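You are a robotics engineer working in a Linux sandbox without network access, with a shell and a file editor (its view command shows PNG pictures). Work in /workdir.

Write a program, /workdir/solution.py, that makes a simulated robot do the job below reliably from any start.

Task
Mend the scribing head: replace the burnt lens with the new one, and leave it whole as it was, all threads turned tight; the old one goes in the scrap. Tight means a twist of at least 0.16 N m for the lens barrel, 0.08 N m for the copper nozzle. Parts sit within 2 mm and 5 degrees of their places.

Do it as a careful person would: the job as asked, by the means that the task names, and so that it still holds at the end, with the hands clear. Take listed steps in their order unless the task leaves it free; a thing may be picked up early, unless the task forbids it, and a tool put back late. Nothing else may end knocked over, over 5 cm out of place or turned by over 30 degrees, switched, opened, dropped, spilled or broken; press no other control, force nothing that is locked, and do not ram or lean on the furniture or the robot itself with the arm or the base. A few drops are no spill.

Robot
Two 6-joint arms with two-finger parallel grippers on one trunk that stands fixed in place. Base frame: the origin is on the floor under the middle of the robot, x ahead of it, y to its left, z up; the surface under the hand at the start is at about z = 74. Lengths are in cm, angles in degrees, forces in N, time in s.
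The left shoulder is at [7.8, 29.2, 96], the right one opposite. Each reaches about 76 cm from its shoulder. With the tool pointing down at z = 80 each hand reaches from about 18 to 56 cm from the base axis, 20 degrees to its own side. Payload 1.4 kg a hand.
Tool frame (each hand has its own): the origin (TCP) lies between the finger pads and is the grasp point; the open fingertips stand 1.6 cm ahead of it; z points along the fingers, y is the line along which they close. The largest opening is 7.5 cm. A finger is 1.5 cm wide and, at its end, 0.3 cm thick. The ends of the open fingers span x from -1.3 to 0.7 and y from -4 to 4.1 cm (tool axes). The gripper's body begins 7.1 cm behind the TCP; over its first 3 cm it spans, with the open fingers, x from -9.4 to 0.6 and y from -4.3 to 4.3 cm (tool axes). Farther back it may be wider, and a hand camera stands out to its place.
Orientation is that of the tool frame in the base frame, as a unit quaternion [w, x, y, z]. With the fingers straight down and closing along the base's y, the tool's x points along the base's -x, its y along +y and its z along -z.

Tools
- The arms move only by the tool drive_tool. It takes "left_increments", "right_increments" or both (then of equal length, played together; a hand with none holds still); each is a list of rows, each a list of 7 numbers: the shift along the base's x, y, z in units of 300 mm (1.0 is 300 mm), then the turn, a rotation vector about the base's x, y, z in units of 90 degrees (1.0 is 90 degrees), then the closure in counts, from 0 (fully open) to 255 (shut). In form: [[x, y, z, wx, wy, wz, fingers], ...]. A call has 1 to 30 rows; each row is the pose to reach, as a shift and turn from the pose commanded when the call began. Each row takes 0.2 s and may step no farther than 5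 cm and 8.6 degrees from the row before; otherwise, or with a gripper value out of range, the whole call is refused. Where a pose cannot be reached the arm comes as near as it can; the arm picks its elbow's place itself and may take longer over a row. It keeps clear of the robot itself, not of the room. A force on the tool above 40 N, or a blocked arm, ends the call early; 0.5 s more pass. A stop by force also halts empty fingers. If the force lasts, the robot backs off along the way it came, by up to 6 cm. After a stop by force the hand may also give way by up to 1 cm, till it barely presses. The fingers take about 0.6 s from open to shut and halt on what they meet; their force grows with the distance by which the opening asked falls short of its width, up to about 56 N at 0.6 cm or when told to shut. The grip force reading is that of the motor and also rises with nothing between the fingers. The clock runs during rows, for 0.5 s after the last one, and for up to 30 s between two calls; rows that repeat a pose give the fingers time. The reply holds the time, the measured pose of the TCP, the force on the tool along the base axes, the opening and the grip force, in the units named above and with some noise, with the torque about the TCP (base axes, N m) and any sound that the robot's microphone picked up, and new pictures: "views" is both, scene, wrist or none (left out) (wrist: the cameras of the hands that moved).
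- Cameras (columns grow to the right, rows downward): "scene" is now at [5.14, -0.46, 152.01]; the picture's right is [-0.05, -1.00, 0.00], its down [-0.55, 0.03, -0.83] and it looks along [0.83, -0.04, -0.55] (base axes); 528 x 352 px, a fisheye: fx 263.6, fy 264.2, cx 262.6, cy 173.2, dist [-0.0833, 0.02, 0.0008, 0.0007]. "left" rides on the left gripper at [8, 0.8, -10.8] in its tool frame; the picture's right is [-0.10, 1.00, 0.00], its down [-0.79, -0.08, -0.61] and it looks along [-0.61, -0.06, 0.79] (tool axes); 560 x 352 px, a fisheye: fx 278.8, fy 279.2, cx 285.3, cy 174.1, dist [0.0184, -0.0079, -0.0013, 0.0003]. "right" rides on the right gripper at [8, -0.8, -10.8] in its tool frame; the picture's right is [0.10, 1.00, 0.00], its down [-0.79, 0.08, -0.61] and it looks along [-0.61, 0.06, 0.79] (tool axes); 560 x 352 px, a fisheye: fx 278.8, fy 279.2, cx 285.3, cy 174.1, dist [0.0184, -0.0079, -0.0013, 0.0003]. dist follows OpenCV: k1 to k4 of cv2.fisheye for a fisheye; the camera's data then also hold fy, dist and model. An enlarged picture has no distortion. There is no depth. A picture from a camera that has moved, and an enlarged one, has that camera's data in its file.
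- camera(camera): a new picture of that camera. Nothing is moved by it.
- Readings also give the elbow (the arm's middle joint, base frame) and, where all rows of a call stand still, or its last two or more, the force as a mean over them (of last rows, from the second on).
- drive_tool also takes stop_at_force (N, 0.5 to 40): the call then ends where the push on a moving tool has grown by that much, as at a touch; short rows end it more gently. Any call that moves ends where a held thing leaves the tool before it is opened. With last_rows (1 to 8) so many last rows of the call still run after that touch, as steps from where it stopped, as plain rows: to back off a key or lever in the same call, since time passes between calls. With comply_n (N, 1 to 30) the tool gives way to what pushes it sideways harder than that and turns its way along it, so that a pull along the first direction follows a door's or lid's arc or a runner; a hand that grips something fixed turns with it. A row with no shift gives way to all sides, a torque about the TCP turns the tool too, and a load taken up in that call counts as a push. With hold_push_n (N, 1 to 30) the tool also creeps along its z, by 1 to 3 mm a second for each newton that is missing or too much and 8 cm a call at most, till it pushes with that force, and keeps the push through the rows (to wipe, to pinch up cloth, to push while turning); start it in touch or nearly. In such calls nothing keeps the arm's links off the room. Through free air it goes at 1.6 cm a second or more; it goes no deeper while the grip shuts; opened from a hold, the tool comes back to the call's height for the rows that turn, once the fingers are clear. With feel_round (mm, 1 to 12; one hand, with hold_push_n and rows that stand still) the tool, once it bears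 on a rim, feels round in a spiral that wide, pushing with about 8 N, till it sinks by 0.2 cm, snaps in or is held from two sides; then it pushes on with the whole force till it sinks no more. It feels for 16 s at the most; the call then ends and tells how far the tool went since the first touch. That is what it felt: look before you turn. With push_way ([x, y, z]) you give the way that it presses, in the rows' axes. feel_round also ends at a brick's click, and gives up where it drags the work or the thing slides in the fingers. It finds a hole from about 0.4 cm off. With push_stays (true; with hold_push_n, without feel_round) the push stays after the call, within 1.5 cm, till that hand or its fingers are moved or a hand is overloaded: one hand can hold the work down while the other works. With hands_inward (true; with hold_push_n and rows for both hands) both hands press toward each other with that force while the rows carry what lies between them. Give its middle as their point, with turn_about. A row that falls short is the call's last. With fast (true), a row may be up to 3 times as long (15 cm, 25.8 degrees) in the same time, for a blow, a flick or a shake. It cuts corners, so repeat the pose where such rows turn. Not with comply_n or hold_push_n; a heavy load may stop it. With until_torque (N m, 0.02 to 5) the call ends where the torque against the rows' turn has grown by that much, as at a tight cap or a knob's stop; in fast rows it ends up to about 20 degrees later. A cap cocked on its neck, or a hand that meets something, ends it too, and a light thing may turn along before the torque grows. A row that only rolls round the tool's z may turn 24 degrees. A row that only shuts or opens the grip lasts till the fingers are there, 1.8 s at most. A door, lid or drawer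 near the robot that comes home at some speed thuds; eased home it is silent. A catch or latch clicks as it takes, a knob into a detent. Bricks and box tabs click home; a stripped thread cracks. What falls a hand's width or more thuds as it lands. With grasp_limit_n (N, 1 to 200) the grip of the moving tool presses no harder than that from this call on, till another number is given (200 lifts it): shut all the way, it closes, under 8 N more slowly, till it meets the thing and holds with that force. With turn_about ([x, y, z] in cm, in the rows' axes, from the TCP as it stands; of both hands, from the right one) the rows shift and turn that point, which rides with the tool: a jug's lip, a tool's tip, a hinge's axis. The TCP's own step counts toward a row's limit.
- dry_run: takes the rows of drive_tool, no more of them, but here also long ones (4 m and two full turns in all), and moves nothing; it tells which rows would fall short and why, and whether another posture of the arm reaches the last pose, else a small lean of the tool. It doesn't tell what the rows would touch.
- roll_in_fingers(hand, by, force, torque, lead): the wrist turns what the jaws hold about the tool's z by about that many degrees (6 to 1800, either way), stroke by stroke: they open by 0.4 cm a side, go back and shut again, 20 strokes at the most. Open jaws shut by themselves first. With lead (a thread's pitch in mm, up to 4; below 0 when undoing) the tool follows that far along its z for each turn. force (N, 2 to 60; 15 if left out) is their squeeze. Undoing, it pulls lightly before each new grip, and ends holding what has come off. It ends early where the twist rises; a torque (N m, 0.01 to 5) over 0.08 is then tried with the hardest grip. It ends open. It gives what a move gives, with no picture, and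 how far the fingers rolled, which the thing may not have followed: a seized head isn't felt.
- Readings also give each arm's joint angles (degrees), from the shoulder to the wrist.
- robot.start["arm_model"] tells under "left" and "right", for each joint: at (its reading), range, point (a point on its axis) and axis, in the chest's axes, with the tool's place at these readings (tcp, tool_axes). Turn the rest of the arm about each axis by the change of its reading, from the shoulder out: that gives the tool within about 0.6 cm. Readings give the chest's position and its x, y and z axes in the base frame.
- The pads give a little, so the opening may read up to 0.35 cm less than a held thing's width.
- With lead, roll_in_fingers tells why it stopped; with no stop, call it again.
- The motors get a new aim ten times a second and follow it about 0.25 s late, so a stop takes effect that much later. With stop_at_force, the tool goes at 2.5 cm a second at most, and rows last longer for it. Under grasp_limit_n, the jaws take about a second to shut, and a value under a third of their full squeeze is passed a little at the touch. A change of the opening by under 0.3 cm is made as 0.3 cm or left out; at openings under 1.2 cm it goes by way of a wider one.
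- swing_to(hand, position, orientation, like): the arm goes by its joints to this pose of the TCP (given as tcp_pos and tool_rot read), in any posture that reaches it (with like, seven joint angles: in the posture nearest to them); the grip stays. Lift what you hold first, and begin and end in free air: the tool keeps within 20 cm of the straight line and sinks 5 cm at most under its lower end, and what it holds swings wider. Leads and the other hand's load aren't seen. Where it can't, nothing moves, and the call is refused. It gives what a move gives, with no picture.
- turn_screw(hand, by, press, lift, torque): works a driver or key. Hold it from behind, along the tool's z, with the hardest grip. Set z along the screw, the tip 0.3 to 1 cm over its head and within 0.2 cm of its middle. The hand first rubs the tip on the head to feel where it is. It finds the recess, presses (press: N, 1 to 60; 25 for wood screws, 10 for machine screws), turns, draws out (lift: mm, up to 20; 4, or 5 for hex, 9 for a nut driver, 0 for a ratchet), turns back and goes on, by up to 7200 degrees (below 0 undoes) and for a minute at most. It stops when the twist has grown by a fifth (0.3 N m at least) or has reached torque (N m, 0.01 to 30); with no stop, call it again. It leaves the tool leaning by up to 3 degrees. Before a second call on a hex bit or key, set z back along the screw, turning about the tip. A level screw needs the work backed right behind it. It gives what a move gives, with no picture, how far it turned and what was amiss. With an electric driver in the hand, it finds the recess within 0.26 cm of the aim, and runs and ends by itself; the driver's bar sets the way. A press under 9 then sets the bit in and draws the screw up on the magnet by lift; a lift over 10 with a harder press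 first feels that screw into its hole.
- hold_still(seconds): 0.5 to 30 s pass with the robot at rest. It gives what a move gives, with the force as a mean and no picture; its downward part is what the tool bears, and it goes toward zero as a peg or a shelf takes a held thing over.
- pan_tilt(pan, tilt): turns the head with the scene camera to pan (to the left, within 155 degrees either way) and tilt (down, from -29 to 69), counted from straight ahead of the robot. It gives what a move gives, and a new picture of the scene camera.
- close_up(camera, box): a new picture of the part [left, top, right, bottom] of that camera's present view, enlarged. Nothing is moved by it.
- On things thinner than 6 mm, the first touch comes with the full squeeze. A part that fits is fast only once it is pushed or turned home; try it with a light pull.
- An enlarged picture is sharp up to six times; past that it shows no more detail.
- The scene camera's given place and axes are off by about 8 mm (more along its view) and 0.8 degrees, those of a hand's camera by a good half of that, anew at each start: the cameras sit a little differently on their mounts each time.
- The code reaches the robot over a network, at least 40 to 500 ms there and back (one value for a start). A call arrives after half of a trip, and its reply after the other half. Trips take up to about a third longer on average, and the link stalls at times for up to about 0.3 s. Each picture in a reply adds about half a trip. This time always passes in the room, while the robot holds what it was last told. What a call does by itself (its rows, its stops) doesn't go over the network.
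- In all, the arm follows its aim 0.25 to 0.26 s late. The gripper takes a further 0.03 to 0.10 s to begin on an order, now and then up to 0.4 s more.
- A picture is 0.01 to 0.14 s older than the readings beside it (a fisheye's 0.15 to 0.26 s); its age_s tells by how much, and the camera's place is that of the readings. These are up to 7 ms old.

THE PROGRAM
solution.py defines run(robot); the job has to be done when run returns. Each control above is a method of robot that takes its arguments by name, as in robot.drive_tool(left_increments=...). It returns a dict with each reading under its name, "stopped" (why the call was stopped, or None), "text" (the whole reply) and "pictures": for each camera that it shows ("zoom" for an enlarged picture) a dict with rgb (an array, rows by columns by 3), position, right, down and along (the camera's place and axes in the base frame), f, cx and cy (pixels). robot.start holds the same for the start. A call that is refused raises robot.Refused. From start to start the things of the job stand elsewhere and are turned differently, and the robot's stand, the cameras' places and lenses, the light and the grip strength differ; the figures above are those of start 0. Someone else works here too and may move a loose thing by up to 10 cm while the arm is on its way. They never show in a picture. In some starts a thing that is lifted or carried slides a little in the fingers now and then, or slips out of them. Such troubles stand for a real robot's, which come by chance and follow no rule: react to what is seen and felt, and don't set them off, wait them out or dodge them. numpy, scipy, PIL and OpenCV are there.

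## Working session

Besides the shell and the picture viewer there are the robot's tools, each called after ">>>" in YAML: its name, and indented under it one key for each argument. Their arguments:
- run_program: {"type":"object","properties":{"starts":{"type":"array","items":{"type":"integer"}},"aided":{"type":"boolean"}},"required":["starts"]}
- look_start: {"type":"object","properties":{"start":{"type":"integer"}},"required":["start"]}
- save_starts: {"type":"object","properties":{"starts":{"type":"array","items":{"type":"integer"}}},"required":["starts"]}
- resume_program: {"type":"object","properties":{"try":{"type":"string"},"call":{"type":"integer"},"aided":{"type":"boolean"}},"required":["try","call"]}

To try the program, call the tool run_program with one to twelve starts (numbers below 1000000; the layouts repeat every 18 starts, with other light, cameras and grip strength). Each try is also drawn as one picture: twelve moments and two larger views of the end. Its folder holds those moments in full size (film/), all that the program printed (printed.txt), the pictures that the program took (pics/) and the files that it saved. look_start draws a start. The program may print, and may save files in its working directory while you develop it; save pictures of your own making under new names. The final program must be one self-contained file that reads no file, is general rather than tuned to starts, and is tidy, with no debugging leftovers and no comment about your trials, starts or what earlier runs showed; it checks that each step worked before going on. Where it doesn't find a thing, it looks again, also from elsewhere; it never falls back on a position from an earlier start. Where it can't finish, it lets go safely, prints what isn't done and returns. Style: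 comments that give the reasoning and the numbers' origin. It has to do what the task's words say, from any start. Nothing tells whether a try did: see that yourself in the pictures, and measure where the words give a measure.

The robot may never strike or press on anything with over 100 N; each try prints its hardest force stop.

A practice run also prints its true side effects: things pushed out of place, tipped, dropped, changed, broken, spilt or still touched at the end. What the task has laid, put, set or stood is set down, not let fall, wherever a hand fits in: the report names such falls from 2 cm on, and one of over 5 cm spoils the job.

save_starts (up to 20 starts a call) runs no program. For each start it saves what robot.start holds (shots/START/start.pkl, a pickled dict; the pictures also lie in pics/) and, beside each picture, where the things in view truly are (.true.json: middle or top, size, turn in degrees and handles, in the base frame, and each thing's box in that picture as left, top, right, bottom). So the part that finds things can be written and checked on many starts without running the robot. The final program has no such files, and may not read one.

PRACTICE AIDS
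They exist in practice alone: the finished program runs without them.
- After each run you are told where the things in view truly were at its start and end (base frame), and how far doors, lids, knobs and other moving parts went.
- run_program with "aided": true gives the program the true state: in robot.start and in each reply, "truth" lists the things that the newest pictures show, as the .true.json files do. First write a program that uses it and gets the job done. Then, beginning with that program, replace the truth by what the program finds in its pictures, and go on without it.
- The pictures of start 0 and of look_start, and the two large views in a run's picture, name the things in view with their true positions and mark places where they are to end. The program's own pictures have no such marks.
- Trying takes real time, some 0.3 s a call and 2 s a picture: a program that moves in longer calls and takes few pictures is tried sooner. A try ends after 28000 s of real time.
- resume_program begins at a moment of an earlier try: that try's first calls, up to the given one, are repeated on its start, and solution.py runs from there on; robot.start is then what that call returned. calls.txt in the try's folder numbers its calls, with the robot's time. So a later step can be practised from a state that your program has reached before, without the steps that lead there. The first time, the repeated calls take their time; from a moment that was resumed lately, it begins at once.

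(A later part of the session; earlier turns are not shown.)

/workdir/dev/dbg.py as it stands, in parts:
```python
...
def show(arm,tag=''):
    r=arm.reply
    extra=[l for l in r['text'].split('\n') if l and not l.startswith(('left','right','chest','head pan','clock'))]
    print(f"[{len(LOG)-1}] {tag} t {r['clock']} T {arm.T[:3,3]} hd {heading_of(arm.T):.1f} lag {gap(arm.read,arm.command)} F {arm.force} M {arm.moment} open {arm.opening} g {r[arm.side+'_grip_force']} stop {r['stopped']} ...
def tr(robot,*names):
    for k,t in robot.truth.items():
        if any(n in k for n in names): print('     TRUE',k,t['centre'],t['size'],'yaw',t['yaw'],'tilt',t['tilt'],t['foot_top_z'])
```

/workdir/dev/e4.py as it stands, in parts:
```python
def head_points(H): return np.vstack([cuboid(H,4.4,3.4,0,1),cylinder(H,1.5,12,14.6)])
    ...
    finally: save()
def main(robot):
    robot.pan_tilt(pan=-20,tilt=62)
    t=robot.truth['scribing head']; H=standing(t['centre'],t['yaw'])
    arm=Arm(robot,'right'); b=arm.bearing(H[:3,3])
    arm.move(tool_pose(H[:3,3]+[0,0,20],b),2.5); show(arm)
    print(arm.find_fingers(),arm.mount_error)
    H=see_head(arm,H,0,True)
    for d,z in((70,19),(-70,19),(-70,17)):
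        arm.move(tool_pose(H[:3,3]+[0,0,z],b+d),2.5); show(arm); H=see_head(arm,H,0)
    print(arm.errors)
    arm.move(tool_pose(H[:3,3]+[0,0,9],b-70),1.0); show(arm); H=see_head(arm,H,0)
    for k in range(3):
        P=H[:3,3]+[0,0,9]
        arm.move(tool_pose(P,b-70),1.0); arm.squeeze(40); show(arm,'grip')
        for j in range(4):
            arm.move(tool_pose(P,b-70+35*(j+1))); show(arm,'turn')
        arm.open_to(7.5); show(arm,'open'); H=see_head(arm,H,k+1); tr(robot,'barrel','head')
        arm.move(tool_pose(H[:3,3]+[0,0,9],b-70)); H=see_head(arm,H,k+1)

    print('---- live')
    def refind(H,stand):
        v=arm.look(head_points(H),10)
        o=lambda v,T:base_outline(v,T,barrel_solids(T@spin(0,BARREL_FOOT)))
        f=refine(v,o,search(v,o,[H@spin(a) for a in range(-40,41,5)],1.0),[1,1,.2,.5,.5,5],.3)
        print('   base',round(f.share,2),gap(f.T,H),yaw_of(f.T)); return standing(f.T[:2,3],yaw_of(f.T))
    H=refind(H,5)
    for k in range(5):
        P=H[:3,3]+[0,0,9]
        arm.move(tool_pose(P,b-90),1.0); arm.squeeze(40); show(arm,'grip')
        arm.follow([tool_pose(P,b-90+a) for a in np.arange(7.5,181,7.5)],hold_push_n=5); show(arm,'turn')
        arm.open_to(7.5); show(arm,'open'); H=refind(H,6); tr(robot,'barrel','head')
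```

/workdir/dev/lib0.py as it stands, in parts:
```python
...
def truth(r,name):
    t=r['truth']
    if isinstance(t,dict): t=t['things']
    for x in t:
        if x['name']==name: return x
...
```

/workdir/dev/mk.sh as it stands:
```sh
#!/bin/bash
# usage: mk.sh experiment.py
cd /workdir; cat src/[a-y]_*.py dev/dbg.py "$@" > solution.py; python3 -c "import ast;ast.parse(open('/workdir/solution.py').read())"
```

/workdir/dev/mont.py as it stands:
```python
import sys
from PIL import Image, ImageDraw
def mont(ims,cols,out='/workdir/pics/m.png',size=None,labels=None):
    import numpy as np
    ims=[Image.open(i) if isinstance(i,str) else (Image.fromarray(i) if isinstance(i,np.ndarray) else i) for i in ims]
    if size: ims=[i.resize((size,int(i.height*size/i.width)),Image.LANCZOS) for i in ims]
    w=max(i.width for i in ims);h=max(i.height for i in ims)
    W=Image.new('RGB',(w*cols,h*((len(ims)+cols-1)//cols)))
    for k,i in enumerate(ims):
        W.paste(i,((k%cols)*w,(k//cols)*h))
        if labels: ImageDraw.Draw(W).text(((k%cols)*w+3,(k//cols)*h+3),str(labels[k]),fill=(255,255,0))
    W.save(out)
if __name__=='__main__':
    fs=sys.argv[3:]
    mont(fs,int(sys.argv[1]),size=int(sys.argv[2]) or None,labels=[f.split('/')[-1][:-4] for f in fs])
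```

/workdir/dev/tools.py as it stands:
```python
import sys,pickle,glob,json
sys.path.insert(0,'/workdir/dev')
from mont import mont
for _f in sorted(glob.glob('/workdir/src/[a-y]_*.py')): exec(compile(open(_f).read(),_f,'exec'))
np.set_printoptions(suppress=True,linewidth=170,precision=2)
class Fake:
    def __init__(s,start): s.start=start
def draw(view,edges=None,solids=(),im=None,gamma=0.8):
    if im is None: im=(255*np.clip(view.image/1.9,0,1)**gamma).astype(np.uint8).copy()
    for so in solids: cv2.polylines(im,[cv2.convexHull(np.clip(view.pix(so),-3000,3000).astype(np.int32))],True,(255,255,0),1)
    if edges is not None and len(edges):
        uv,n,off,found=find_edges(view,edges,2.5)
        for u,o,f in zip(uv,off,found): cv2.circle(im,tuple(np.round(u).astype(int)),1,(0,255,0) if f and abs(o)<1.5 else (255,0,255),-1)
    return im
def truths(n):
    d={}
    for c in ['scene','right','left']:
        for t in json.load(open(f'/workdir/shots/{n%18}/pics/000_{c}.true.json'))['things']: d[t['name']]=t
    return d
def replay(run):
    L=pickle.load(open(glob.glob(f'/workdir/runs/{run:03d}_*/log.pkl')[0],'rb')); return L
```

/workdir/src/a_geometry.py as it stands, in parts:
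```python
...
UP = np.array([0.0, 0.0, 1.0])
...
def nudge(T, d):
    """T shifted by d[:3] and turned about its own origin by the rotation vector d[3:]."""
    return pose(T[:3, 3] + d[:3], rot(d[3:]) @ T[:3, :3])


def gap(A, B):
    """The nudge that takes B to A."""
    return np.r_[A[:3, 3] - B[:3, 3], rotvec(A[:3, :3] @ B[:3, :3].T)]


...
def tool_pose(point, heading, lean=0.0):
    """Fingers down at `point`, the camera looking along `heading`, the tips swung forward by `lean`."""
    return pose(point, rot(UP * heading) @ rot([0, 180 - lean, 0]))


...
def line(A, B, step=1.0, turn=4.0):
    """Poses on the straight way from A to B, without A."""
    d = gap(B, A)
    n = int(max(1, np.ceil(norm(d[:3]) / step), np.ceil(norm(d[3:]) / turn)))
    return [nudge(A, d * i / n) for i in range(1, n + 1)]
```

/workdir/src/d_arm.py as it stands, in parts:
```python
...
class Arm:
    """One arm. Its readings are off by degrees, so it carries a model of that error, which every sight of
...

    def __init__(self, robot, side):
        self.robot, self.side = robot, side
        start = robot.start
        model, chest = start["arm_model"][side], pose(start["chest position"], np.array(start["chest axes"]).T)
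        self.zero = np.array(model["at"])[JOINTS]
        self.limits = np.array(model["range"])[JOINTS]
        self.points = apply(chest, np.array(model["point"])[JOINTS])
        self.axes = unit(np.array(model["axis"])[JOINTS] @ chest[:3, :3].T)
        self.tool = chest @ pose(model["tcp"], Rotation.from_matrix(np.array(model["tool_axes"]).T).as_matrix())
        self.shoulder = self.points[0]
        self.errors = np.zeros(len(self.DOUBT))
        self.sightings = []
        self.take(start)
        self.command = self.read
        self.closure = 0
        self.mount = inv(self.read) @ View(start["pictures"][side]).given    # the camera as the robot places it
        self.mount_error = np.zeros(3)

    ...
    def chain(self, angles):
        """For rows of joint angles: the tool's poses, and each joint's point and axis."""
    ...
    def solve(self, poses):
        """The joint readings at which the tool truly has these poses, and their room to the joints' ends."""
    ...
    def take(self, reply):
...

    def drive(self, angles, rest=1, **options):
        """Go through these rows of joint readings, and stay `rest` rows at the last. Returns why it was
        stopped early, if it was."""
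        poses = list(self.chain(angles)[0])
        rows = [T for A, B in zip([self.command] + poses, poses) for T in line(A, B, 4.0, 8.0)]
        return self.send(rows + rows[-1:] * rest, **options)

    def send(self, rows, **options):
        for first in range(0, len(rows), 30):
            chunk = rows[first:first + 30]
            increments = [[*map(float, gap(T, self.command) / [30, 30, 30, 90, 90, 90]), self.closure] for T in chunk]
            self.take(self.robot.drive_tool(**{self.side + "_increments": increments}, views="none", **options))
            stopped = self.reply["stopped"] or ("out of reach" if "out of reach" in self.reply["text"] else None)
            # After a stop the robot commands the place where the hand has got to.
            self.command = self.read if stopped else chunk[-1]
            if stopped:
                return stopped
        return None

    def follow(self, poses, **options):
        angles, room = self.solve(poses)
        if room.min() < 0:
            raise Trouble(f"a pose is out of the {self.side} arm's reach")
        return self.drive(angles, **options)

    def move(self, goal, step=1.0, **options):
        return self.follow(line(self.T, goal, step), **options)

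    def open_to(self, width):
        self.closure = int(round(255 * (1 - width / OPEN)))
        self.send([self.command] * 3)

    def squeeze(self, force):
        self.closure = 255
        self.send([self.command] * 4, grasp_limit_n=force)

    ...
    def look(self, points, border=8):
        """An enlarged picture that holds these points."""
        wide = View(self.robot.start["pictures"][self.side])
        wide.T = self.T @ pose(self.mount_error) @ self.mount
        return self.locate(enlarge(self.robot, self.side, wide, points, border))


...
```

```bash
cd /workdir/dev; cat > t6.py <<'EOF'
from tools import *
L=replay(8); arm=Arm(Fake(L[0][2]),'right'); cmd=arm.read
rows=[]
for i,(n,k,r) in enumerate(L):
    if n!='drive_tool': continue
    arm.take(r); cmd=nudge(cmd,np.array(k['right_increments'][-1][:6])*[30,30,30,90,90,90])
    T,P,A=arm.chain(arm.angles); J=np.c_[np.cross(A[0],T[0,:3,3]-P[0])/100,A[0]]
    d=gap(cmd,arm.read); dq=np.linalg.solve(J.T,np.r_[d[:3]/100,np.radians(d[3:])])
    tau=-J@np.r_[r['right_contact_force'],r['right_moment']]
    if i<50: rows.append(np.r_[np.degrees(dq),tau])
    print(i,np.degrees(dq),tau,arm.angles)
R=np.array(rows)
for j in range(6): print(j,np.polyfit(np.radians(R[:,j]),R[:,6+j],1),np.corrcoef(R[:,j],R[:,6+j])[0,1])
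print(L[50][2]['text']); print(L[49][2].keys())
print(arm.points,arm.axes,arm.tool,arm.zero,arm.limits)
EOF
python3 t6.py
```

```text
2 [ 0.17  0.14 -0.49  0.1  -0.07 -0.12] [-0.15 -0.4  -0.95 -0.72  0.07  0.02] [22.7 33.2 70.9 76.1 90.1  0.1]
5 [-0.06  0.25 -0.51  0.31  0.04 -0.22] [ 0.1   0.06  0.71  0.68 -0.07  0.09] [ 28.3  29.5  79.2  73.9  90.3 -64.5]
7 [ 0.    0.12 -0.12  0.01  0.1   0.23] [-0.03  0.21  1.59  1.46  0.08 -0.16] [17.7 32.5 74.4 76.1 89.8 44.3]
8 [ 0.03 -0.4   0.39 -0.33  0.06  0.56] [-0.16 -0.05  0.69  0.7   0.11 -0.18] [16.7 30.6 77.6 75.1 89.7 59. ]
10 [ 0.02 -0.14  0.3  -0.28 -0.04  0.25] [-0.18  0.38 -0.07 -0.35  0.09  0.09] [16.3 31.  81.4 70.9 89.7 59.1]
12 [-0.02  0.15  0.27 -0.48 -0.01  0.27] [-0.02  0.77  0.42 -0.11  0.06  0.02] [16.4 35.9 92.2 55.1 89.7 59.2]
14 [-0.01  0.14 -0.02 -0.16  0.02  0.01] [ 0.2   0.48  0.96  0.57 -0.04 -0.06] [16.5 36.2 92.2 54.9 89.7 59.5]
15 [-0.07  0.26 -0.16  0.17  0.06  0.05] [-0.02  0.98  1.49  0.57  0.15 -0.08] [16.6 36.  92.3 54.6 89.7 59.5]
16 [ 0.06 -0.04  0.39 -0.46  0.11 -1.19] [ 0.31 -0.48 -1.15 -0.75  0.   -0.07] [18.9 40.3 85.  58.  89.7 28.2]
17 [-0.05  0.28  0.04  0.42  0.06 -0.55] [ 0.37  0.68 -0.39 -0.86 -0.11 -0.08] [22.5 41.5 82.9 58.2 89.7 -4. ]
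18 [ 0.    0.14  0.31  0.22  0.23 -0.37] [-0.31  1.24  1.56  0.63  0.2   0.04] [ 25.9  40.   85.3  57.2  89.6 -35.8]
19 [ 0.01  0.27  0.01  0.35  0.26 -0.16] [-0.31  2.21  2.16  0.51  0.07  0.12] [ 28.3  35.8  92.5  54.3  89.5 -68.5]
20 [ 0.    0.31 -0.29  0.46  0.33 -0.16] [ 0.17  0.41  0.02 -0.21 -0.1  -0.03] [ 28.4  35.8  92.8  54.2  89.5 -68.5]
22 [-0.01 -0.02 -0.07 -0.04  0.05  0.35] [ 0.03  0.52  1.68  1.28  0.03 -0.15] [17.8 38.7 88.1 56.4 89.7 40.6]
23 [ 0.02 -0.09 -0.08  0.04  0.09  0.15] [-0.29  0.14  0.62  0.47  0.16 -0.08] [16.4 36.4 92.3 54.7 89.7 59.4]
25 [ 0.02 -0.08 -0.12  0.07  0.09  0.14] [ 0.04 -0.06  0.6   0.61 -0.04 -0.06] [16.4 36.4 92.3 54.7 89.7 59.4]
26 [-0.07 -0.02 -0.01  0.22  0.14 -0.21] [-0.17 -0.11 -0.64 -0.59  0.05  0.06] [16.6 36.3 92.2 54.6 89.6 59.8]
27 [-0.01  0.1  -0.14  0.23  0.21 -0.79] [-0.38 -0.64 -0.98 -0.64  0.1  -0.03] [18.9 40.1 85.6 57.2 89.5 27.8]
28 [ 0.16 -0.01  0.18  0.05  0.48 -0.22] [ 0.18 -0.55 -0.85 -0.49  0.1  -0.06] [22.3 41.7 82.7 58.6 89.4 -4.2]
29 [ 0.06 -0.04  0.29  0.08  0.19 -0.06] [ 0.64  1.21  0.97  0.14 -0.06  0.05] [ 25.9  40.1  85.4  57.3  89.6 -36. ]
30 [ 0.   -0.16  0.55 -0.23  0.22 -0.32] [-0.1   1.    1.38  0.49 -0.1   0.13] [ 28.4  36.3  91.9  54.9  89.6 -68.4]
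31 [-0.03  0.2  -0.24  0.19  0.21  0.13] [ 0.12  0.08  0.08  0.02 -0.04  0.04] [ 28.4  36.   92.6  54.5  89.5 -68.8]
33 [-0.11 -0.16  0.13 -0.12 -0.16  0.12] [-0.49 -0.48 -1.24 -0.84  0.12  0.11] [18.2 39.3 87.2 56.8 89.9 37.6]
34 [-0.15 -0.3   0.22 -0.11 -0.16  0.07] [ 0.13  0.51  1.04  0.65  0.01 -0.09] [16.6 36.6 92.  54.9 89.9 59.5]
36 [-0.15 -0.3   0.22 -0.11 -0.16  0.07] [-0.04  0.38  0.85  0.55  0.09 -0.05] [16.6 36.6 92.  54.9 89.9 59.5]
37 [-0.03 -0.24  0.24  0.28  0.07 -0.27] [-0.61 -0.3  -0.68 -0.55  0.23  0.04] [16.5 36.5 92.1 54.5 89.6 59.8]
38 [ 0.07 -0.11  0.18  0.12  0.2  -0.25] [ 0.32 -0.13 -0.73 -0.54 -0.06  0.03] [18.9 40.4 85.3 57.3 89.6 27.3]
39 [ 0.    0.36 -0.47  0.74  0.18 -0.39] [ 0.46 -0.47 -0.68 -0.36  0.06 -0.02] [22.4 41.5 83.2 58.  89.5 -4.2]
40 [-0.    0.27 -0.26  0.66  0.23 -0.28] [ 0.36  0.57  0.44 -0.03 -0.09  0.02] [ 25.9  39.9  85.8  56.9  89.5 -35.8]
41 [-0.06  0.11 -0.05  0.45  0.23 -0.23] [0.04 1.31 1.67 0.66 0.01 0.12] [ 28.5  36.   92.5  54.2  89.6 -68.4]
42 [-0.11  0.14 -0.14  0.41  0.19 -0.28] [-0.06  0.59  1.    0.62  0.02  0.08] [ 28.5  36.   92.6  54.3  89.6 -68.4]
44 [ 0.02  0.1  -0.19 -0.02  0.06  0.27] [-0.13  0.33  0.9   0.66  0.07 -0.07] [17.7 38.6 88.2 56.4 89.7 40.6]
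45 [-0.13  0.03  0.11 -0.1  -0.05  0.1 ] [-0.02  0.1   1.23  1.07  0.05 -0.12] [16.6 36.2 92.1 54.9 89.8 59.5]
48 [ 0.05 -0.08  0.09 -0.14  0.07  0.32] [ 0.21  0.11  0.24  0.14 -0.11 -0.02] [15.8 33.9 96.2 53.4 89.8 78.6]
49 [-0.02 -0.22  0.38 -0.39 -0.    0.1 ] [-0.3  -0.15  0.02  0.08  0.11 -0.01] [15.9 33.9 96.1 53.4 89.8 78.8]
50 [-0.15 -0.02  0.15 -0.12 -0.09 -0.49] [-0.45  2.83  2.5   0.36 -0.01  0.08] [ 29.   33.5  96.6  53.   89.8 -87.7]
51 [-0.17 -0.12 -0.07  0.11 -0.15 -0.18] [ 0.01  0.41  0.35  0.08 -0.05  0.03] [ 29.   33.6  96.9  52.8  89.9 -88.1]
53 [-0.15 -0.16 -0.5   0.69 -0.16  0.26] [-0.08  0.06  0.78  0.72  0.04 -0.02] [19.8 41.2 84.7 57.4 89.9 22.5]
54 [-0.22 -0.27 -0.3   0.59 -0.06  0.05] [ 0.18  0.28  1.42  1.07 -0.03 -0.16] [16.5 33.9 97.  52.4 89.8 79.4]
55 [-0.13 -0.41 -0.27  0.62  0.02 -0.02] [-0.15 -0.33 -0.47 -0.34  0.02  0.06] [16.4 34.  96.9 52.4 89.8 79.3]
56 [ 0.1  -0.41 -0.4   0.86 -0.84 -0.35] [-0.15  2.93  2.28  0.3  -0.29  0.08] [ 29.3  34.   97.   52.2  90.6 -87.4]
57 [ 0.03 -0.52 -0.85  1.3  -0.39 -0.16] [ 0.58  0.16 -0.5  -0.54 -0.23 -0.08] [ 29.4  34.1  97.5  51.7  90.2 -87.6]
59 [-0.15 -0.01 -0.92  1.81 -0.01  0.43] [ 0.83  2.29  2.05  0.51 -0.14  0.09] [20.1 41.3 85.2 56.2 89.9 22.7]
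60 [-0.   -0.61 -0.8   1.94  0.24  0.17] [ 0.24  1.09  1.29  0.49  0.06 -0.11] [16.5 34.2 97.4 51.2 89.6 79.4]
61 [ 0.02 -0.78 -0.54  1.27  0.19  0.19] [-0.12 -0.59 -1.18 -0.62 -0.05  0.14] [16.5 34.3 97.2 51.8 89.6 79.4]
62 [ 0.02 -0.73 -0.68  1.72 -1.08 -0.17] [ 0.45  2.45  1.96  0.34 -0.11  0.07] [ 29.6  34.3  97.2  51.4  90.9 -87.2]
63 [-0.09 -0.71 -0.78 -0.36 -1.67 -1.09] [-0.08  2.53  1.08 -0.23 -0.3  -0.11] [ 29.6  34.3  97.3  53.5  91.4 -86.4]
65 [-0.12 -0.16 -0.55  2.71  1.72 -0.76] [-0.92  5.17  4.33  0.71  0.35 -0.18] [20.  42.2 83.6 56.8 87.9 24. ]
66 [ 0.07 -0.79 -0.51  3.14  0.5  -0.02] [ 1.24  2.73  2.58  0.68 -0.06 -0.08] [16.8 34.8 96.4 50.2 89.4 79.9]
67 [-0.   -0.7  -0.81  1.32  0.53  0.29] [ 0.6   2.26  1.94  0.22  0.01 -0.03] [16.8 34.8 96.7 52.  89.2 79.6]
68 [ 0.23 -0.92 -0.36  1.65 -1.42 -0.39] [ 0.73  2.92  2.17  0.28 -0.31  0.06] [ 29.6  35.1  96.   51.8  91.3 -86.8]
69 [ 0.13 -0.94 -0.53  0.09 -1.58 -0.44] [ 1.07  1.76  0.34 -0.58 -0.46 -0.1 ] [ 29.7  35.   96.3  53.3  91.3 -86.8]
71 [-0.22 -0.39 -0.38  1.83  1.54 -0.29] [-0.49  4.33  3.39  0.43  0.31 -0.15] [20.3 43.2 82.2 57.9 88.1 23.5]
72 [ 0.01 -0.88 -0.41  2.88  0.44 -0.23] [ 0.98  2.65  2.51  0.65  0.11 -0.13] [17.  35.6 95.2 50.9 89.4 80.4]
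73 [-0.03 -0.69 -0.81  1.47  0.54  0.  ] [ 0.39  2.45  1.83  0.11  0.22 -0.07] [17.  35.3 95.7 52.2 89.3 80.1]
74 [ 0.15 -0.79 -0.56  1.93 -1.58 -0.05] [ 1.33  1.93  0.81 -0.37 -0.51 -0.05] [ 29.7  35.6  95.1  51.9  91.4 -87.1]
75 [-0.06 -0.67 -0.8   0.04 -1.96 -0.91] [ 0.14  2.5   1.17 -0.11 -0.35 -0.11] [ 29.9  35.5  95.3  53.9  91.7 -86.4]
0 [39.46  0.01] 0.18028044251086048
1 [48.54  0.28] 0.26565966247984435
2 [8.99 0.39] 0.04401882366532825
3 [-12.99   0.17] -0.10693798539930033
4 [-7.29  0.05] -0.19406253106643298
5 [-3.8  -0.02] -0.26923621796509156
clock: 115.5
left_tcp_pos: [30.77, 29.92, 101.21]
left_tool_rot: [0.001, 0.002, 1.0, -0.001]
left_contact_force: [-1.2, -0.1, 0.0]
left_moment: [0.02, 0.01, 0.03]
left_opening: 7.49
left_grip_force: 0.1
left_joint angles: [0.1, 4.5, 0.0, 92.6, 82.8, 89.9, -0.1]
left_elbow: [10.11, 30.01, 122.3]
right_tcp_pos: [41.03, -15.52, 82.81]
right_tool_rot: [0.024, 0.851, -0.524, -0.015]
right_contact_force: [2.7, 2.6, 7.7]
right_moment: [-0.05, 0.43, -0.07]
right_opening: 4.54
right_grip_force: 34.5
right_joint angles: [29.0, 33.5, 0.0, 96.6, 53.0, 89.8, -87.7]
right_elbow: [20.49, -21.98, 118.0]
right joints allow a turn about the tool's z of: [210.0, -20.0]
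chest position: [-0.02, -0.01, 96.01]
chest axes: [[1.0, 0.0, 0.0001], [0.0, 1.0, -0.0001], [-0.0001, 0.0001, 1.0]]
head pan, tilt: [-20.0, 62.0]
dict_keys(['stopped', 'text', 'clock', 'left_tcp_pos', 'left_tool_rot', 'left_contact_force', 'left_mean force', 'left_moment', 'left_opening', 'left_grip_force', 'left_joint angles', 'left_elbow', 'right_tcp_pos', 'right_tool_rot', 'right_contact_force', 'right_mean force', 'right_moment', 'right_opening', 'right_grip_force', 'right_joint angles', 'right_elbow', "right joints allow a turn about the tool's z of", 'chest position', 'chest axes', 'head pan, tilt', 'truth', 'pictures'])
[[  5.99 -30.02  91.92]
 [  7.97 -29.72  96.01]
 [  9.58 -29.48 122.36]
 [ 34.37 -25.78 125.23]
 [ 38.24 -25.2  117.81]
 [ 34.31 -25.77 114.3 ]] [[ 0.    0.    1.  ]
 [-0.15  0.99  0.  ]
 [-0.15  0.99  0.  ]
 [-0.15  0.99  0.  ]
 [-0.99 -0.15  0.01]
 [-0.01  0.   -1.  ]] [[ -1.    -0.    -0.01  29.84]
 [ -0.     1.     0.   -25.74]
 [  0.01   0.    -1.   101.23]
 [  0.     0.     0.     1.  ]] [ 8.5   3.55 93.68 83.07 89.75  8.37] [[-148.  173.]
 [ -88.  118.]
 [   2.  175.]
 [ -88.   88.]
 [   2.  178.]
 [-118.  118.]]
```

```bash
cd /workdir; python3 - <<'EOF'
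s=open('src/d_arm.py').read()
s=s.replace('''    def drive(self, angles, rest=1, **options):
        """Go through these rows of joint readings, and stay `rest` rows at the last. Returns why it was
        stopped early, if it was."""
        poses = list(self.chain(angles)[0])
        rows = [T for A, B in zip([self.command] + poses, poses) for T in line(A, B, 4.0, 8.0)]
''','''    def drive(self, angles, rest=1, push=0.0, **options):
        """Go through these rows of joint readings, and stay `rest` rows at the last. With `push`, each joint
        is told to go as much farther as makes the tool press straight down with that force. Returns why it
        was stopped early, if it was."""
        T, points, axes = self.chain(angles)
        torques = (np.cross(T[:, None, :3, 3] - points, -UP / 100) * axes).sum(2) * np.reshape(push, (-1, 1))
        poses = list(self.chain(angles + torques / self.STIFFNESS)[0])
        limits = (14.0, 25.0) if options.get("fast") else (4.8, 8.5)
        rows = [T for A, B in zip([self.command] + poses, poses) for T in line(A, B, *limits)]
''')
s=s.replace('''    def __init__(self, robot, side):''','''    STIFFNESS = np.radians([80, 80, 80, 10, 10, 10])

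    def __init__(self, robot, side):''')
open('src/d_arm.py','w').write(s)
s=open('dev/e4.py').read()
s=s[:s.index("    H=refind(H,5)")]
s=s.replace("def main(robot):","def main(robot):\n    global line\n    line0=line; line=lambda A,B,s=1.0,t=4.0: line0(A,B,*((4.0,8.0) if s==4.8 else (s,t)))")
s=s.replace("    print('---- live')","    print('---- live'); line=line0")
s+='''    H=refind(H,5)
    def torq(tag):
        T,P,A=arm.chain(arm.angles); J=np.c_[np.cross(A[0],T[0,:3,3]-P[0])/100,A[0]]
        d=gap(arm.command,arm.read); dq=np.linalg.solve(J.T,np.r_[d[:3]/100,np.radians(d[3:])])
        show(arm,tag); print('      dq',np.degrees(dq),'tau',-J@np.r_[arm.force,arm.moment])
    P=H[:3,3]+[0,0,9.5]
    def arc_(a0,a1,step): return [tool_pose(P,b+a) for a in np.linspace(a0,a1,int(np.ceil(abs(a1-a0)/step))+1)[1:]]
    arm.move(tool_pose(P,b-70)); arm.follow(arc_(-70,-100,8)); arm.squeeze(40); torq('grip')
    for F in (8,16): arm.follow([tool_pose(P,b-100)],push=F,rest=4); torq(F)
    arm.follow(arc_(-100,0,8),push=16,rest=4); torq('16 at 0')
    arm.follow([tool_pose(P,b)],push=0,rest=4); torq('0 at 0')
    arm.follow(arc_(0,105,15),push=2,fast=True); torq('end')
    for k in range(4):
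        arm.open_to(6.2); tr(robot,'barrel','head')
        arm.follow(arc_(105,-100,20),fast=True); torq('back'); arm.squeeze(30)
        arm.follow(arc_(-100,105,15),push=2,fast=True); torq('end')
        arm.look(head_points(H),10); tr(robot,'barrel','head')
    arm.move(tool_pose(P+[0,0,1],b+105),0.5); torq('lift'); arm.look(head_points(H),10); tr(robot,'barrel','head')
    if robot.truth['scribing head']['foot_top_z'][0]>74.15: return
    arm.move(tool_pose(P+[0,0,4.5],b+105),0.4); torq('lift'); arm.look(head_points(H),10); tr(robot,'')
    arm.move(tool_pose(P+[0,0,8.5],b+105),0.4); torq('lift'); arm.look(head_points(H),10); tr(robot,'')
'''
open('dev/e4.py','w').write(s)
EOF
dev/mk.sh dev/e4.py
```

```text
(no output)
```

>>> resume_program:
  try: "007_start2"
  call: 46
  aided: true

```text
start 2: the program crashed; ended at 172 s after 33 calls; force stops 2, the hardest at 40 N; side effects: lh barrel is still touched; picture: runs/009_start2/film.png
truly, at the start (base frame, cm): scribing head middle [40.4, -15.5, 76.6], turned -141.0 degrees; lens middle [36.5, -33.1, 74.9], turned 148.0 degrees; lens barrel middle [40.4, -15.5, 82.7], turned -141.0 degrees; copper nozzle middle [40.4, -15.5, 87.5], turned -141.0 degrees; scrap top [42.3, 2.1, 74.4], turned 108.0 degrees; red hose plug middle [35.3, 36.8, 74.7], turned -180.0 degrees; green hose plug middle [31.1, 38.3, 74.7], turned -180.0 degrees; yellow hose plug middle [39.5, 38.3, 74.7], turned -180.0 degrees; lens coaster middle [43.5, -26.0, 74.3], turned -90.0 degrees; white hose plug middle [43.7, 36.8, 74.7], turned -180.0 degrees; blue hose plug middle [47.9, 38.3, 74.7], turned -180.0 degrees; leaflet middle [60.5, -12.2, 88.3], turned -94.0 degrees; scrap tray middle [42.3, 2.1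, 75.1], turned -72.0 degrees
truly, at the end (base frame, cm): scribing head middle [39.6, -15.5, 76.6], turned -71.0 degrees; lens middle [36.5, -33.1, 74.9], turned 148.0 degrees; spacer ring middle [39.8, -15.5, 81.1], turned -71.0 degrees; lens barrel middle [39.9, -15.7, 87.4], turned -145.0 degrees; copper nozzle middle [39.8, -15.7, 92.1], turned -145.0 degrees; burnt lens middle [39.6, -15.5, 79.7], turned -71.0 degrees; scrap top [42.3, 2.1, 74.4], turned 108.0 degrees; lens coaster middle [43.5, -26.0, 74.3], turned -90.0 degrees; leaflet middle [60.5, -12.2, 88.3], turned -94.0 degrees; scrap tray middle [42.3, 2.1, 75.1], turned -72.0 degrees; red hose plug middle [35.3, 36.8, 74.7], turned -180.0 degrees; green hose plug middle [31.1, 38.3, 74.7], turned -180.0 degrees; yellow hose plug middle [39.5, 38.3, 74.7], turned -180.0 degrees; white hose plug middle [43.7, 36.8, 74.7], turned -180.0 degrees; blue hose plug middle [47.9, 38.3, 74.7], turned -180.0 degrees
]
      dq [ 0.03 -0.7  -0.26 -0.52 -0.12  0.16] tau [ 0.04  0.1   0.57  0.44 -0.05 -0.04]
[74] end t 166.0 T [ 40.62 -15.46  82.92] hd 127.4 lag [-0.71 -0.07 -0.1   1.31 -0.77 -0.56] F [1.2 2.8 8.7] M [-0.04  0.21 -0.08] open 4.64 g 26.3 stop None ['stops so far: 2, the hardest at 40 N']
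      dq [-0.09  2.18 -3.57  2.72  0.81 -0.61] tau [-0.7   3.14  2.57  0.36  0.05  0.02]
     TRUE scribing head [39.6, -15.5, 76.6] [8.4, 6.4, 5.2] yaw -71.0 tilt 0 [74.0, 79.2]
     TRUE lens barrel [39.6, -15.6, 83.0] [4.7, 4.7, 8.9] yaw -145.0 tilt 0 [78.6, 87.5]
[76] lift t 168.0 T [ 40.78 -15.47  83.82] hd 127.6 lag [-0.87 -0.09 -0.69  1.59 -0.19 -0.29] F [-1.4  0.8 -2.2] M [ 0.02 -0.02 -0.02] open 4.64 g 26.7 stop None ['stops so far: 2, the hardest at 40 N']
      dq [ 0.06  1.69 -4.16  3.41  1.31 -0.18] tau [-0.46 -0.84 -0.77 -0.18  0.32 -0.04]
     TRUE scribing head [39.6, -15.5, 76.6] [8.4, 6.4, 5.2] yaw -71.0 tilt 0 [74.0, 79.2]
     TRUE lens barrel [39.7, -15.6, 83.9] [4.7, 4.7, 8.9] yaw -145.0 tilt 1 [79.4, 88.3]
[78] lift t 171.4 T [ 40.89 -15.49  87.3 ] hd 127.6 lag [-0.77 -0.12 -0.7   1.85 -0.44 -0.3 ] F [-1.3 -0.3 -2.8] M [0.05 0.04 0.  ] open 4.64 g 27.5 stop None ['stops so far: 2, the hardest at 40 N']
      dq [ 0.23  2.09 -4.55  3.74  1.42 -0.02] tau [-0.08 -1.11 -1.1  -0.33  0.23 -0.05]
     TRUE scribing head [39.6, -15.5, 76.6] [8.4, 6.4, 5.2] yaw -71.0 tilt 0 [74.0, 79.2]
     TRUE lens [36.5, -33.1, 74.9] [3.5, 3.5, 1.8] yaw 148.0 tilt 0 [74.0, 75.8]
     TRUE lens barrel [39.9, -15.7, 87.4] [4.7, 4.7, 8.9] yaw -145.0 tilt 1 [82.9, 91.8]
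     TRUE copper nozzle [39.8, -15.7, 92.1] [2.5, 2.4, 2.0] yaw -145.0 tilt 1 [91.1, 93.1]
Traceback (most recent call last):
  File "solution.py", line 674, in run
    try: main(robot)
         ~~~~^^^^^^^
  File "solution.py", line 722, in main
    arm.move(tool_pose(P+[0,0,4.5],b+105),0.4); torq('lift'); arm.look(head_points(H),10); tr(robot,'')
                                                                                           ~~^^^^^^^^^^
  File "solution.py", line 658, in tr
    if any(n in k for n in names): print('     TRUE',k,t['centre'],t['size'],'yaw',t['yaw'],'tilt',t['tilt'],t['foot_top_z'])
                                                       ~^^^^^^^^^^
KeyError: 'centre'
```

```bash
cd /workdir; ls runs; sed -n '/---- live/,$p' runs/009*/printed.txt | cut -c1-260 | grep -v -e plug -e leaflet -e scrap -e coaster
```

```text
002_start0
003_start0
004_start2
005_start2
006_start2
007_start2
008_start2
009_start2
---- live
   base 0.97 [ 0.18  0.06  0.02 -0.23  0.02 36.65] -104.54329680427692
[50] grip t 112.6 T [ 41.68 -15.41  83.57] hd -76.9 lag [ 0.02 -0.04  0.07 -0.05  0.06  0.2 ] F [-0.34  0.04  0.05] M [ 0.02 -0.19 -0.04] open 4.61 g 34.7 stop None 
      dq [ 0.04 -0.04  0.24 -0.27 -0.05  0.24] tau [-0.02  0.17  0.09  0.11 -0.01 -0.03]
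[51] 8 t 114.2 T [ 41.48 -15.41  82.93] hd -77.1 lag [ 0.58  0.79  1.26  2.83 -1.16 -0.04] F [ 0.77 -1.44 21.67] M [ 0.02 -0.19  0.03] open 4.61 g 32.9 stop None 
      dq [ 0.14  1.15  1.   -0.27  2.4   0.26] tau [ 0.57  7.79  4.79 -0.1   0.68  0.08]
[52] 16 t 115.4 T [ 41.58 -15.5   82.34] hd -77.4 lag [0. 0. 0. 0. 0. 0.] F [ 0.83 -3.53 30.88] M [-0.12 -0.16 -0.02] open 4.5 g 34.6 stop stopped in row 3 (right hand): the force on the tool passed its limit at 40 N (the readings are from after the stop); the
      dq [ 0.  0. -0.  0. -0.  0.] tau [ 1.35 10.88  6.39 -0.45  0.62  0.07]
[53] 16 at 0 t 117.0 T [ 41.61 -15.55  82.09] hd -70.2 lag [0. 0. 0. 0. 0. 0.] F [-1.2 -0.8 12.2] M [-0.33 -0.37 -0.02] open 4.5 g 34.5 stop stopped in row 4 (right hand): the force on the tool passed its limit at 40 N (the readings are from after the stop); t
      dq [ 0.  0. -0.  0. -0.  0.] tau [ 0.13  4.33  2.21 -0.34  0.05  0.05]
[54] 0 at 0 t 120.7 T [ 41.46 -15.45  82.65] hd 22.4 lag [-0.2  -0.08 -0.87 -0.84 -1.29 -0.36] F [ 2.87  1.1  -1.38] M [-0.06  0.04  0.02] open 4.5 g 34.4 stop None ['stops so far: 2, the hardest at 40 N']
      dq [-0.45  0.53 -2.87  3.19 -1.24 -0.86] tau [ 0.   -0.14  0.71  0.75 -0.05  0.03]
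[55] end t 123.0 T [ 40.63 -15.51  82.44] hd 127.8 lag [-0.7  -0.12 -0.58  1.48 -0.71 -0.2 ] F [-0.2  1.1  0.5] M [-0.1   0.07 -0.04] open 4.5 g 33.9 stop None ['stops so far: 2, the hardest at 40 N']
      dq [ 0.07  1.73 -4.13  3.73  0.96 -0.08] tau [-0.36  0.11  0.13 -0.02  0.11 -0.02]
     TRUE scribing head [39.6, -15.5, 76.6] [8.4, 6.4, 5.2] yaw -72.0 tilt 0 [74.0, 79.2]
     TRUE lens barrel [39.6, -15.5, 82.9] [4.7, 4.7, 8.9] yaw 113.0 tilt 0 [78.5, 87.3]
[57] back t 127.5 T [ 41.1  -15.7   82.95] hd -77.3 lag [-0.56 -0.32 -0.51 -0.69  1.52 -0.11] F [3.6 0.2 0. ] M [ 0.   -0.02  0.06] open 6.19 g 0.1 stop None ['stops so far: 2, the hardest at 40 N']
      dq [ 0.13 -0.66 -0.34 -0.65 -0.25 -0.  ] tau [ 0.38  0.49  1.27  0.86 -0.13 -0.09]
[59] end t 133.4 T [ 40.59 -15.35  82.9 ] hd 127.8 lag [-0.74  0.04 -0.12  1.73 -0.69 -0.21] F [-0.9  5.1  6.8] M [-0.3   0.09 -0.04] open 4.54 g 27.3 stop None ['stops so far: 2, the hardest at 40 N']
      dq [-0.08  2.28 -3.72  2.9   1.19 -0.23] tau [-1.82  2.37  1.88  0.18  0.35  0.05]
     TRUE scribing head [39.6, -15.5, 76.6] [8.4, 6.4, 5.2] yaw -72.0 tilt 0 [74.0, 79.2]
     TRUE lens barrel [39.6, -15.5, 82.9] [4.7, 4.7, 8.9] yaw -40.0 tilt 0 [78.5, 87.4]
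     TRUE scribing head [39.6, -15.5, 76.6] [8.4, 6.4, 5.2] yaw -72.0 tilt 0 [74.0, 79.2]
     TRUE lens barrel [39.6, -15.5, 82.9] [4.7, 4.7, 8.9] yaw -40.0 tilt 0 [78.5, 87.4]
[62] back t 138.3 T [ 41.21 -15.6   82.97] hd -76.9 lag [-0.46 -0.23 -0.49 -0.75  1.43  0.21] F [2.  0.7 0.1] M [0.01 0.02 0.01] open 6.23 g 0.0 stop None ['stops so far: 2, the hardest at 40 N']
      dq [-0.01 -0.85  0.05 -0.78 -0.35  0.18] tau [ 0.04  0.3   0.75  0.49  0.05 -0.08]
[64] end t 144.3 T [ 40.58 -15.32  82.87] hd 127.4 lag [-0.75  0.07 -0.15  1.71 -0.44 -0.57] F [-0.7  4.8 10.5] M [-0.09  0.03 -0.02] open 4.57 g 27.8 stop None ['stops so far: 2, the hardest at 40 N']
      dq [-0.08  2.02 -3.38  2.6   1.31 -0.59] tau [-1.71  3.81  2.85  0.32  0.31  0.07]
     TRUE scribing head [39.6, -15.5, 76.6] [8.4, 6.4, 5.2] yaw -71.0 tilt 0 [74.0, 79.2]
     TRUE lens barrel [39.6, -15.5, 83.0] [4.7, 4.7, 8.9] yaw 167.0 tilt 0 [78.6, 87.4]
     TRUE scribing head [39.6, -15.5, 76.6] [8.4, 6.4, 5.2] yaw -71.0 tilt 0 [74.0, 79.2]
     TRUE lens barrel [39.6, -15.5, 83.0] [4.7, 4.7, 8.9] yaw 167.0 tilt 0 [78.6, 87.4]
[67] back t 149.2 T [ 41.16 -15.7   82.89] hd -77.1 lag [-0.5  -0.32 -0.58 -0.66  1.36  0.05] F [-0.9 -0.4 -1. ] M [ 0.   -0.02  0.06] open 6.16 g 0.1 stop None ['stops so far: 2, the hardest at 40 N']
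      dq [ 0.14 -0.73 -0.38 -0.37 -0.28  0.17] tau [-0.05 -0.45 -0.53 -0.19 -0.08  0.1 ]
[69] end t 155.0 T [ 40.61 -15.42  82.88] hd 127.5 lag [-0.72 -0.03 -0.14  1.82 -0.49 -0.47] F [0.2 5.  6. ] M [-0.16  0.   -0.06] open 4.64 g 25.3 stop None ['stops so far: 2, the hardest at 40 N']
      dq [ 0.12  2.16 -3.56  2.71  1.37 -0.29] tau [-1.61  2.36  2.18  0.54  0.36  0.07]
     TRUE scribing head [39.6, -15.5, 76.6] [8.4, 6.4, 5.2] yaw -71.0 tilt 0 [74.0, 79.2]
     TRUE lens barrel [39.6, -15.6, 83.1] [4.7, 4.7, 8.9] yaw 12.0 tilt 1 [78.6, 87.5]
     TRUE scribing head [39.6, -15.5, 76.6] [8.4, 6.4, 5.2] yaw -71.0 tilt 0 [74.0, 79.2]
     TRUE lens barrel [39.6, -15.5, 83.0] [4.7, 4.7, 8.9] yaw 12.0 tilt 0 [78.6, 87.4]
[72] back t 160.0 T [ 41.15 -15.57  82.96] hd -77.0 lag [-0.51 -0.2  -0.5  -0.5   1.38  0.14] F [ 1.8  0.5 -0.4] M [-0.04  0.    0.05] open 6.26 g 0.1 stop None ['stops so far: 2, the hardest at 40 N']
      dq [ 0.03 -0.7  -0.26 -0.52 -0.12  0.16] tau [ 0.04  0.1   0.57  0.44 -0.05 -0.04]
[74] end t 166.0 T [ 40.62 -15.46  82.92] hd 127.4 lag [-0.71 -0.07 -0.1   1.31 -0.77 -0.56] F [1.2 2.8 8.7] M [-0.04  0.21 -0.08] open 4.64 g 26.3 stop None ['stops so far: 2, the hardest at 40 N']
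      dq [-0.09  2.18 -3.57  2.72  0.81 -0.61] tau [-0.7   3.14  2.57  0.36  0.05  0.02]
     TRUE scribing head [39.6, -15.5, 76.6] [8.4, 6.4, 5.2] yaw -71.0 tilt 0 [74.0, 79.2]
     TRUE lens barrel [39.6, -15.6, 83.0] [4.7, 4.7, 8.9] yaw -145.0 tilt 0 [78.6, 87.5]
[76] lift t 168.0 T [ 40.78 -15.47  83.82] hd 127.6 lag [-0.87 -0.09 -0.69  1.59 -0.19 -0.29] F [-1.4  0.8 -2.2] M [ 0.02 -0.02 -0.02] open 4.64 g 26.7 stop None ['stops so far: 2, the hardest at 40 N']
      dq [ 0.06  1.69 -4.16  3.41  1.31 -0.18] tau [-0.46 -0.84 -0.77 -0.18  0.32 -0.04]
     TRUE scribing head [39.6, -15.5, 76.6] [8.4, 6.4, 5.2] yaw -71.0 tilt 0 [74.0, 79.2]
     TRUE lens barrel [39.7, -15.6, 83.9] [4.7, 4.7, 8.9] yaw -145.0 tilt 1 [79.4, 88.3]
[78] lift t 171.4 T [ 40.89 -15.49  87.3 ] hd 127.6 lag [-0.77 -0.12 -0.7   1.85 -0.44 -0.3 ] F [-1.3 -0.3 -2.8] M [0.05 0.04 0.  ] open 4.64 g 27.5 stop None ['stops so far: 2, the hardest at 40 N']
      dq [ 0.23  2.09 -4.55  3.74  1.42 -0.02] tau [-0.08 -1.11 -1.1  -0.33  0.23 -0.05]
     TRUE scribing head [39.6, -15.5, 76.6] [8.4, 6.4, 5.2] yaw -71.0 tilt 0 [74.0, 79.2]
     TRUE lens [36.5, -33.1, 74.9] [3.5, 3.5, 1.8] yaw 148.0 tilt 0 [74.0, 75.8]
     TRUE lens barrel [39.9, -15.7, 87.4] [4.7, 4.7, 8.9] yaw -145.0 tilt 1 [82.9, 91.8]
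     TRUE copper nozzle [39.8, -15.7, 92.1] [2.5, 2.4, 2.0] yaw -145.0 tilt 1 [91.1, 93.1]
Traceback (most recent call last):
  File "solution.py", line 674, in run
    try: main(robot)
         ~~~~^^^^^^^
  File "solution.py", line 722, in main
    arm.move(tool_pose(P+[0,0,4.5],b+105),0.4); torq('lift'); arm.look(head_points(H),10); tr(robot,'')
                                                                                           ~~^^^^^^^^^^
  File "solution.py", line 658, in tr
    if any(n in k for n in names): print('     TRUE',k,t['centre'],t['size'],'yaw',t['yaw'],'tilt',t['tilt'],t['foot_top_z'])
                                                       ~^^^^^^^^^^
KeyError: 'centre'
```

```bash
cd /workdir; ls runs/009_start2/pics | grep png; tail -5 runs/009_start2/calls.txt; python3 dev/mont.py 3 0 $(ls runs/009_start2/pics/*zoom.png | tail -3); python3 - <<'EOF'
import pickle
L=pickle.load(open('/workdir/runs/009_start2/log.pkl','rb'))
print(L[52][2]['stopped']); print(L[53][2]['stopped']); print(len(L))
for t in L[-1][2]['truth']: print(t)
EOF
```

```text
062_zoom.png
063_zoom.png
080_zoom.png
087_zoom.png
093_zoom.png
099_zoom.png
101_zoom.png
103_zoom.png
75 166.2 s close_up
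76 168.0 s drive_tool
77 168.2 s close_up
78 171.4 s drive_tool
79 171.6 s close_up
stopped in row 3 (right hand): the force on the tool passed its limit at 40 N (the readings are from after the stop); the commanded pose is now the measured one
stopped in row 4 (right hand): the force on the tool passed its limit at 40 N (the readings are from after the stop); the commanded pose is now the measured one
80
{'name': 'scribing head', 'centre': [39.6, -15.5, 76.6], 'size': [8.4, 6.4, 5.2], 'yaw': -71.0, 'tilt': 0, 'foot_top_z': [74.0, 79.2]}
{'name': 'lens', 'centre': [36.5, -33.1, 74.9], 'size': [3.5, 3.5, 1.8], 'yaw': 148.0, 'tilt': 0, 'foot_top_z': [74.0, 75.8]}
{'name': 'spacer ring', 'centre': [39.8, -15.5, 81.1], 'size': [3.5, 3.5, 1.8], 'yaw': -71.0, 'tilt': 2, 'foot_top_z': [80.2, 82.1]}
{'name': 'lens barrel', 'centre': [39.9, -15.7, 87.4], 'size': [4.7, 4.7, 8.9], 'yaw': -145.0, 'tilt': 1, 'foot_top_z': [82.9, 91.8]}
{'name': 'copper nozzle', 'centre': [39.8, -15.7, 92.1], 'size': [2.5, 2.4, 2.0], 'yaw': -145.0, 'tilt': 1, 'foot_top_z': [91.1, 93.1]}
{'name': 'burnt lens', 'centre': [39.6, -15.5, 79.7], 'size': [3.5, 3.5, 1.8], 'yaw': -71.0, 'tilt': 0, 'foot_top_z': [78.8, 80.6]}
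{'name': 'scrap', 'top': [42.3, 2.1, 74.4], 'size': [11.2, 11.2], 'yaw': 108.0}
{'name': 'lens coaster', 'centre': [43.5, -26.0, 74.3], 'size': [6.4, 6.4, 0.6], 'yaw': -90.0, 'tilt': 0, 'foot_top_z': [74.0, 74.6]}
{'name': 'leaflet', 'centre': [60.5, -12.2, 88.3], 'size': [42.0, 14.5, 28.7], 'yaw': -94.0, 'tilt': 0, 'foot_top_z': [74.0, 102.7]}
{'name': 'scrap tray', 'centre': [42.3, 2.1, 75.1], 'size': [12.0, 12.0, 2.2], 'yaw': -72.0, 'tilt': 0, 'foot_top_z': [74.0, 76.2]}
{'name': 'red hose plug', 'centre': [35.3, 36.8, 74.7], 'size': [1.4, 1.4, 4.5], 'yaw': -180.0, 'tilt': 90, 'foot_top_z': [73.9, 75.5]}
{'name': 'green hose plug', 'centre': [31.1, 38.3, 74.7], 'size': [1.4, 1.4, 4.5], 'yaw': -180.0, 'tilt': 90, 'foot_top_z': [73.9, 75.5]}
{'name': 'yellow hose plug', 'centre': [39.5, 38.3, 74.7], 'size': [1.4, 1.4, 4.5], 'yaw': -180.0, 'tilt': 90, 'foot_top_z': [73.9, 75.5]}
{'name': 'white hose plug', 'centre': [43.7, 36.8, 74.7], 'size': [1.4, 1.4, 4.5], 'yaw': -180.0, 'tilt': 90, 'foot_top_z': [73.9, 75.5]}
{'name': 'blue hose plug', 'centre': [47.9, 38.3, 74.7], 'size': [1.4, 1.4, 4.5], 'yaw': -180.0, 'tilt': 90, 'foot_top_z': [73.9, 75.5]}
```

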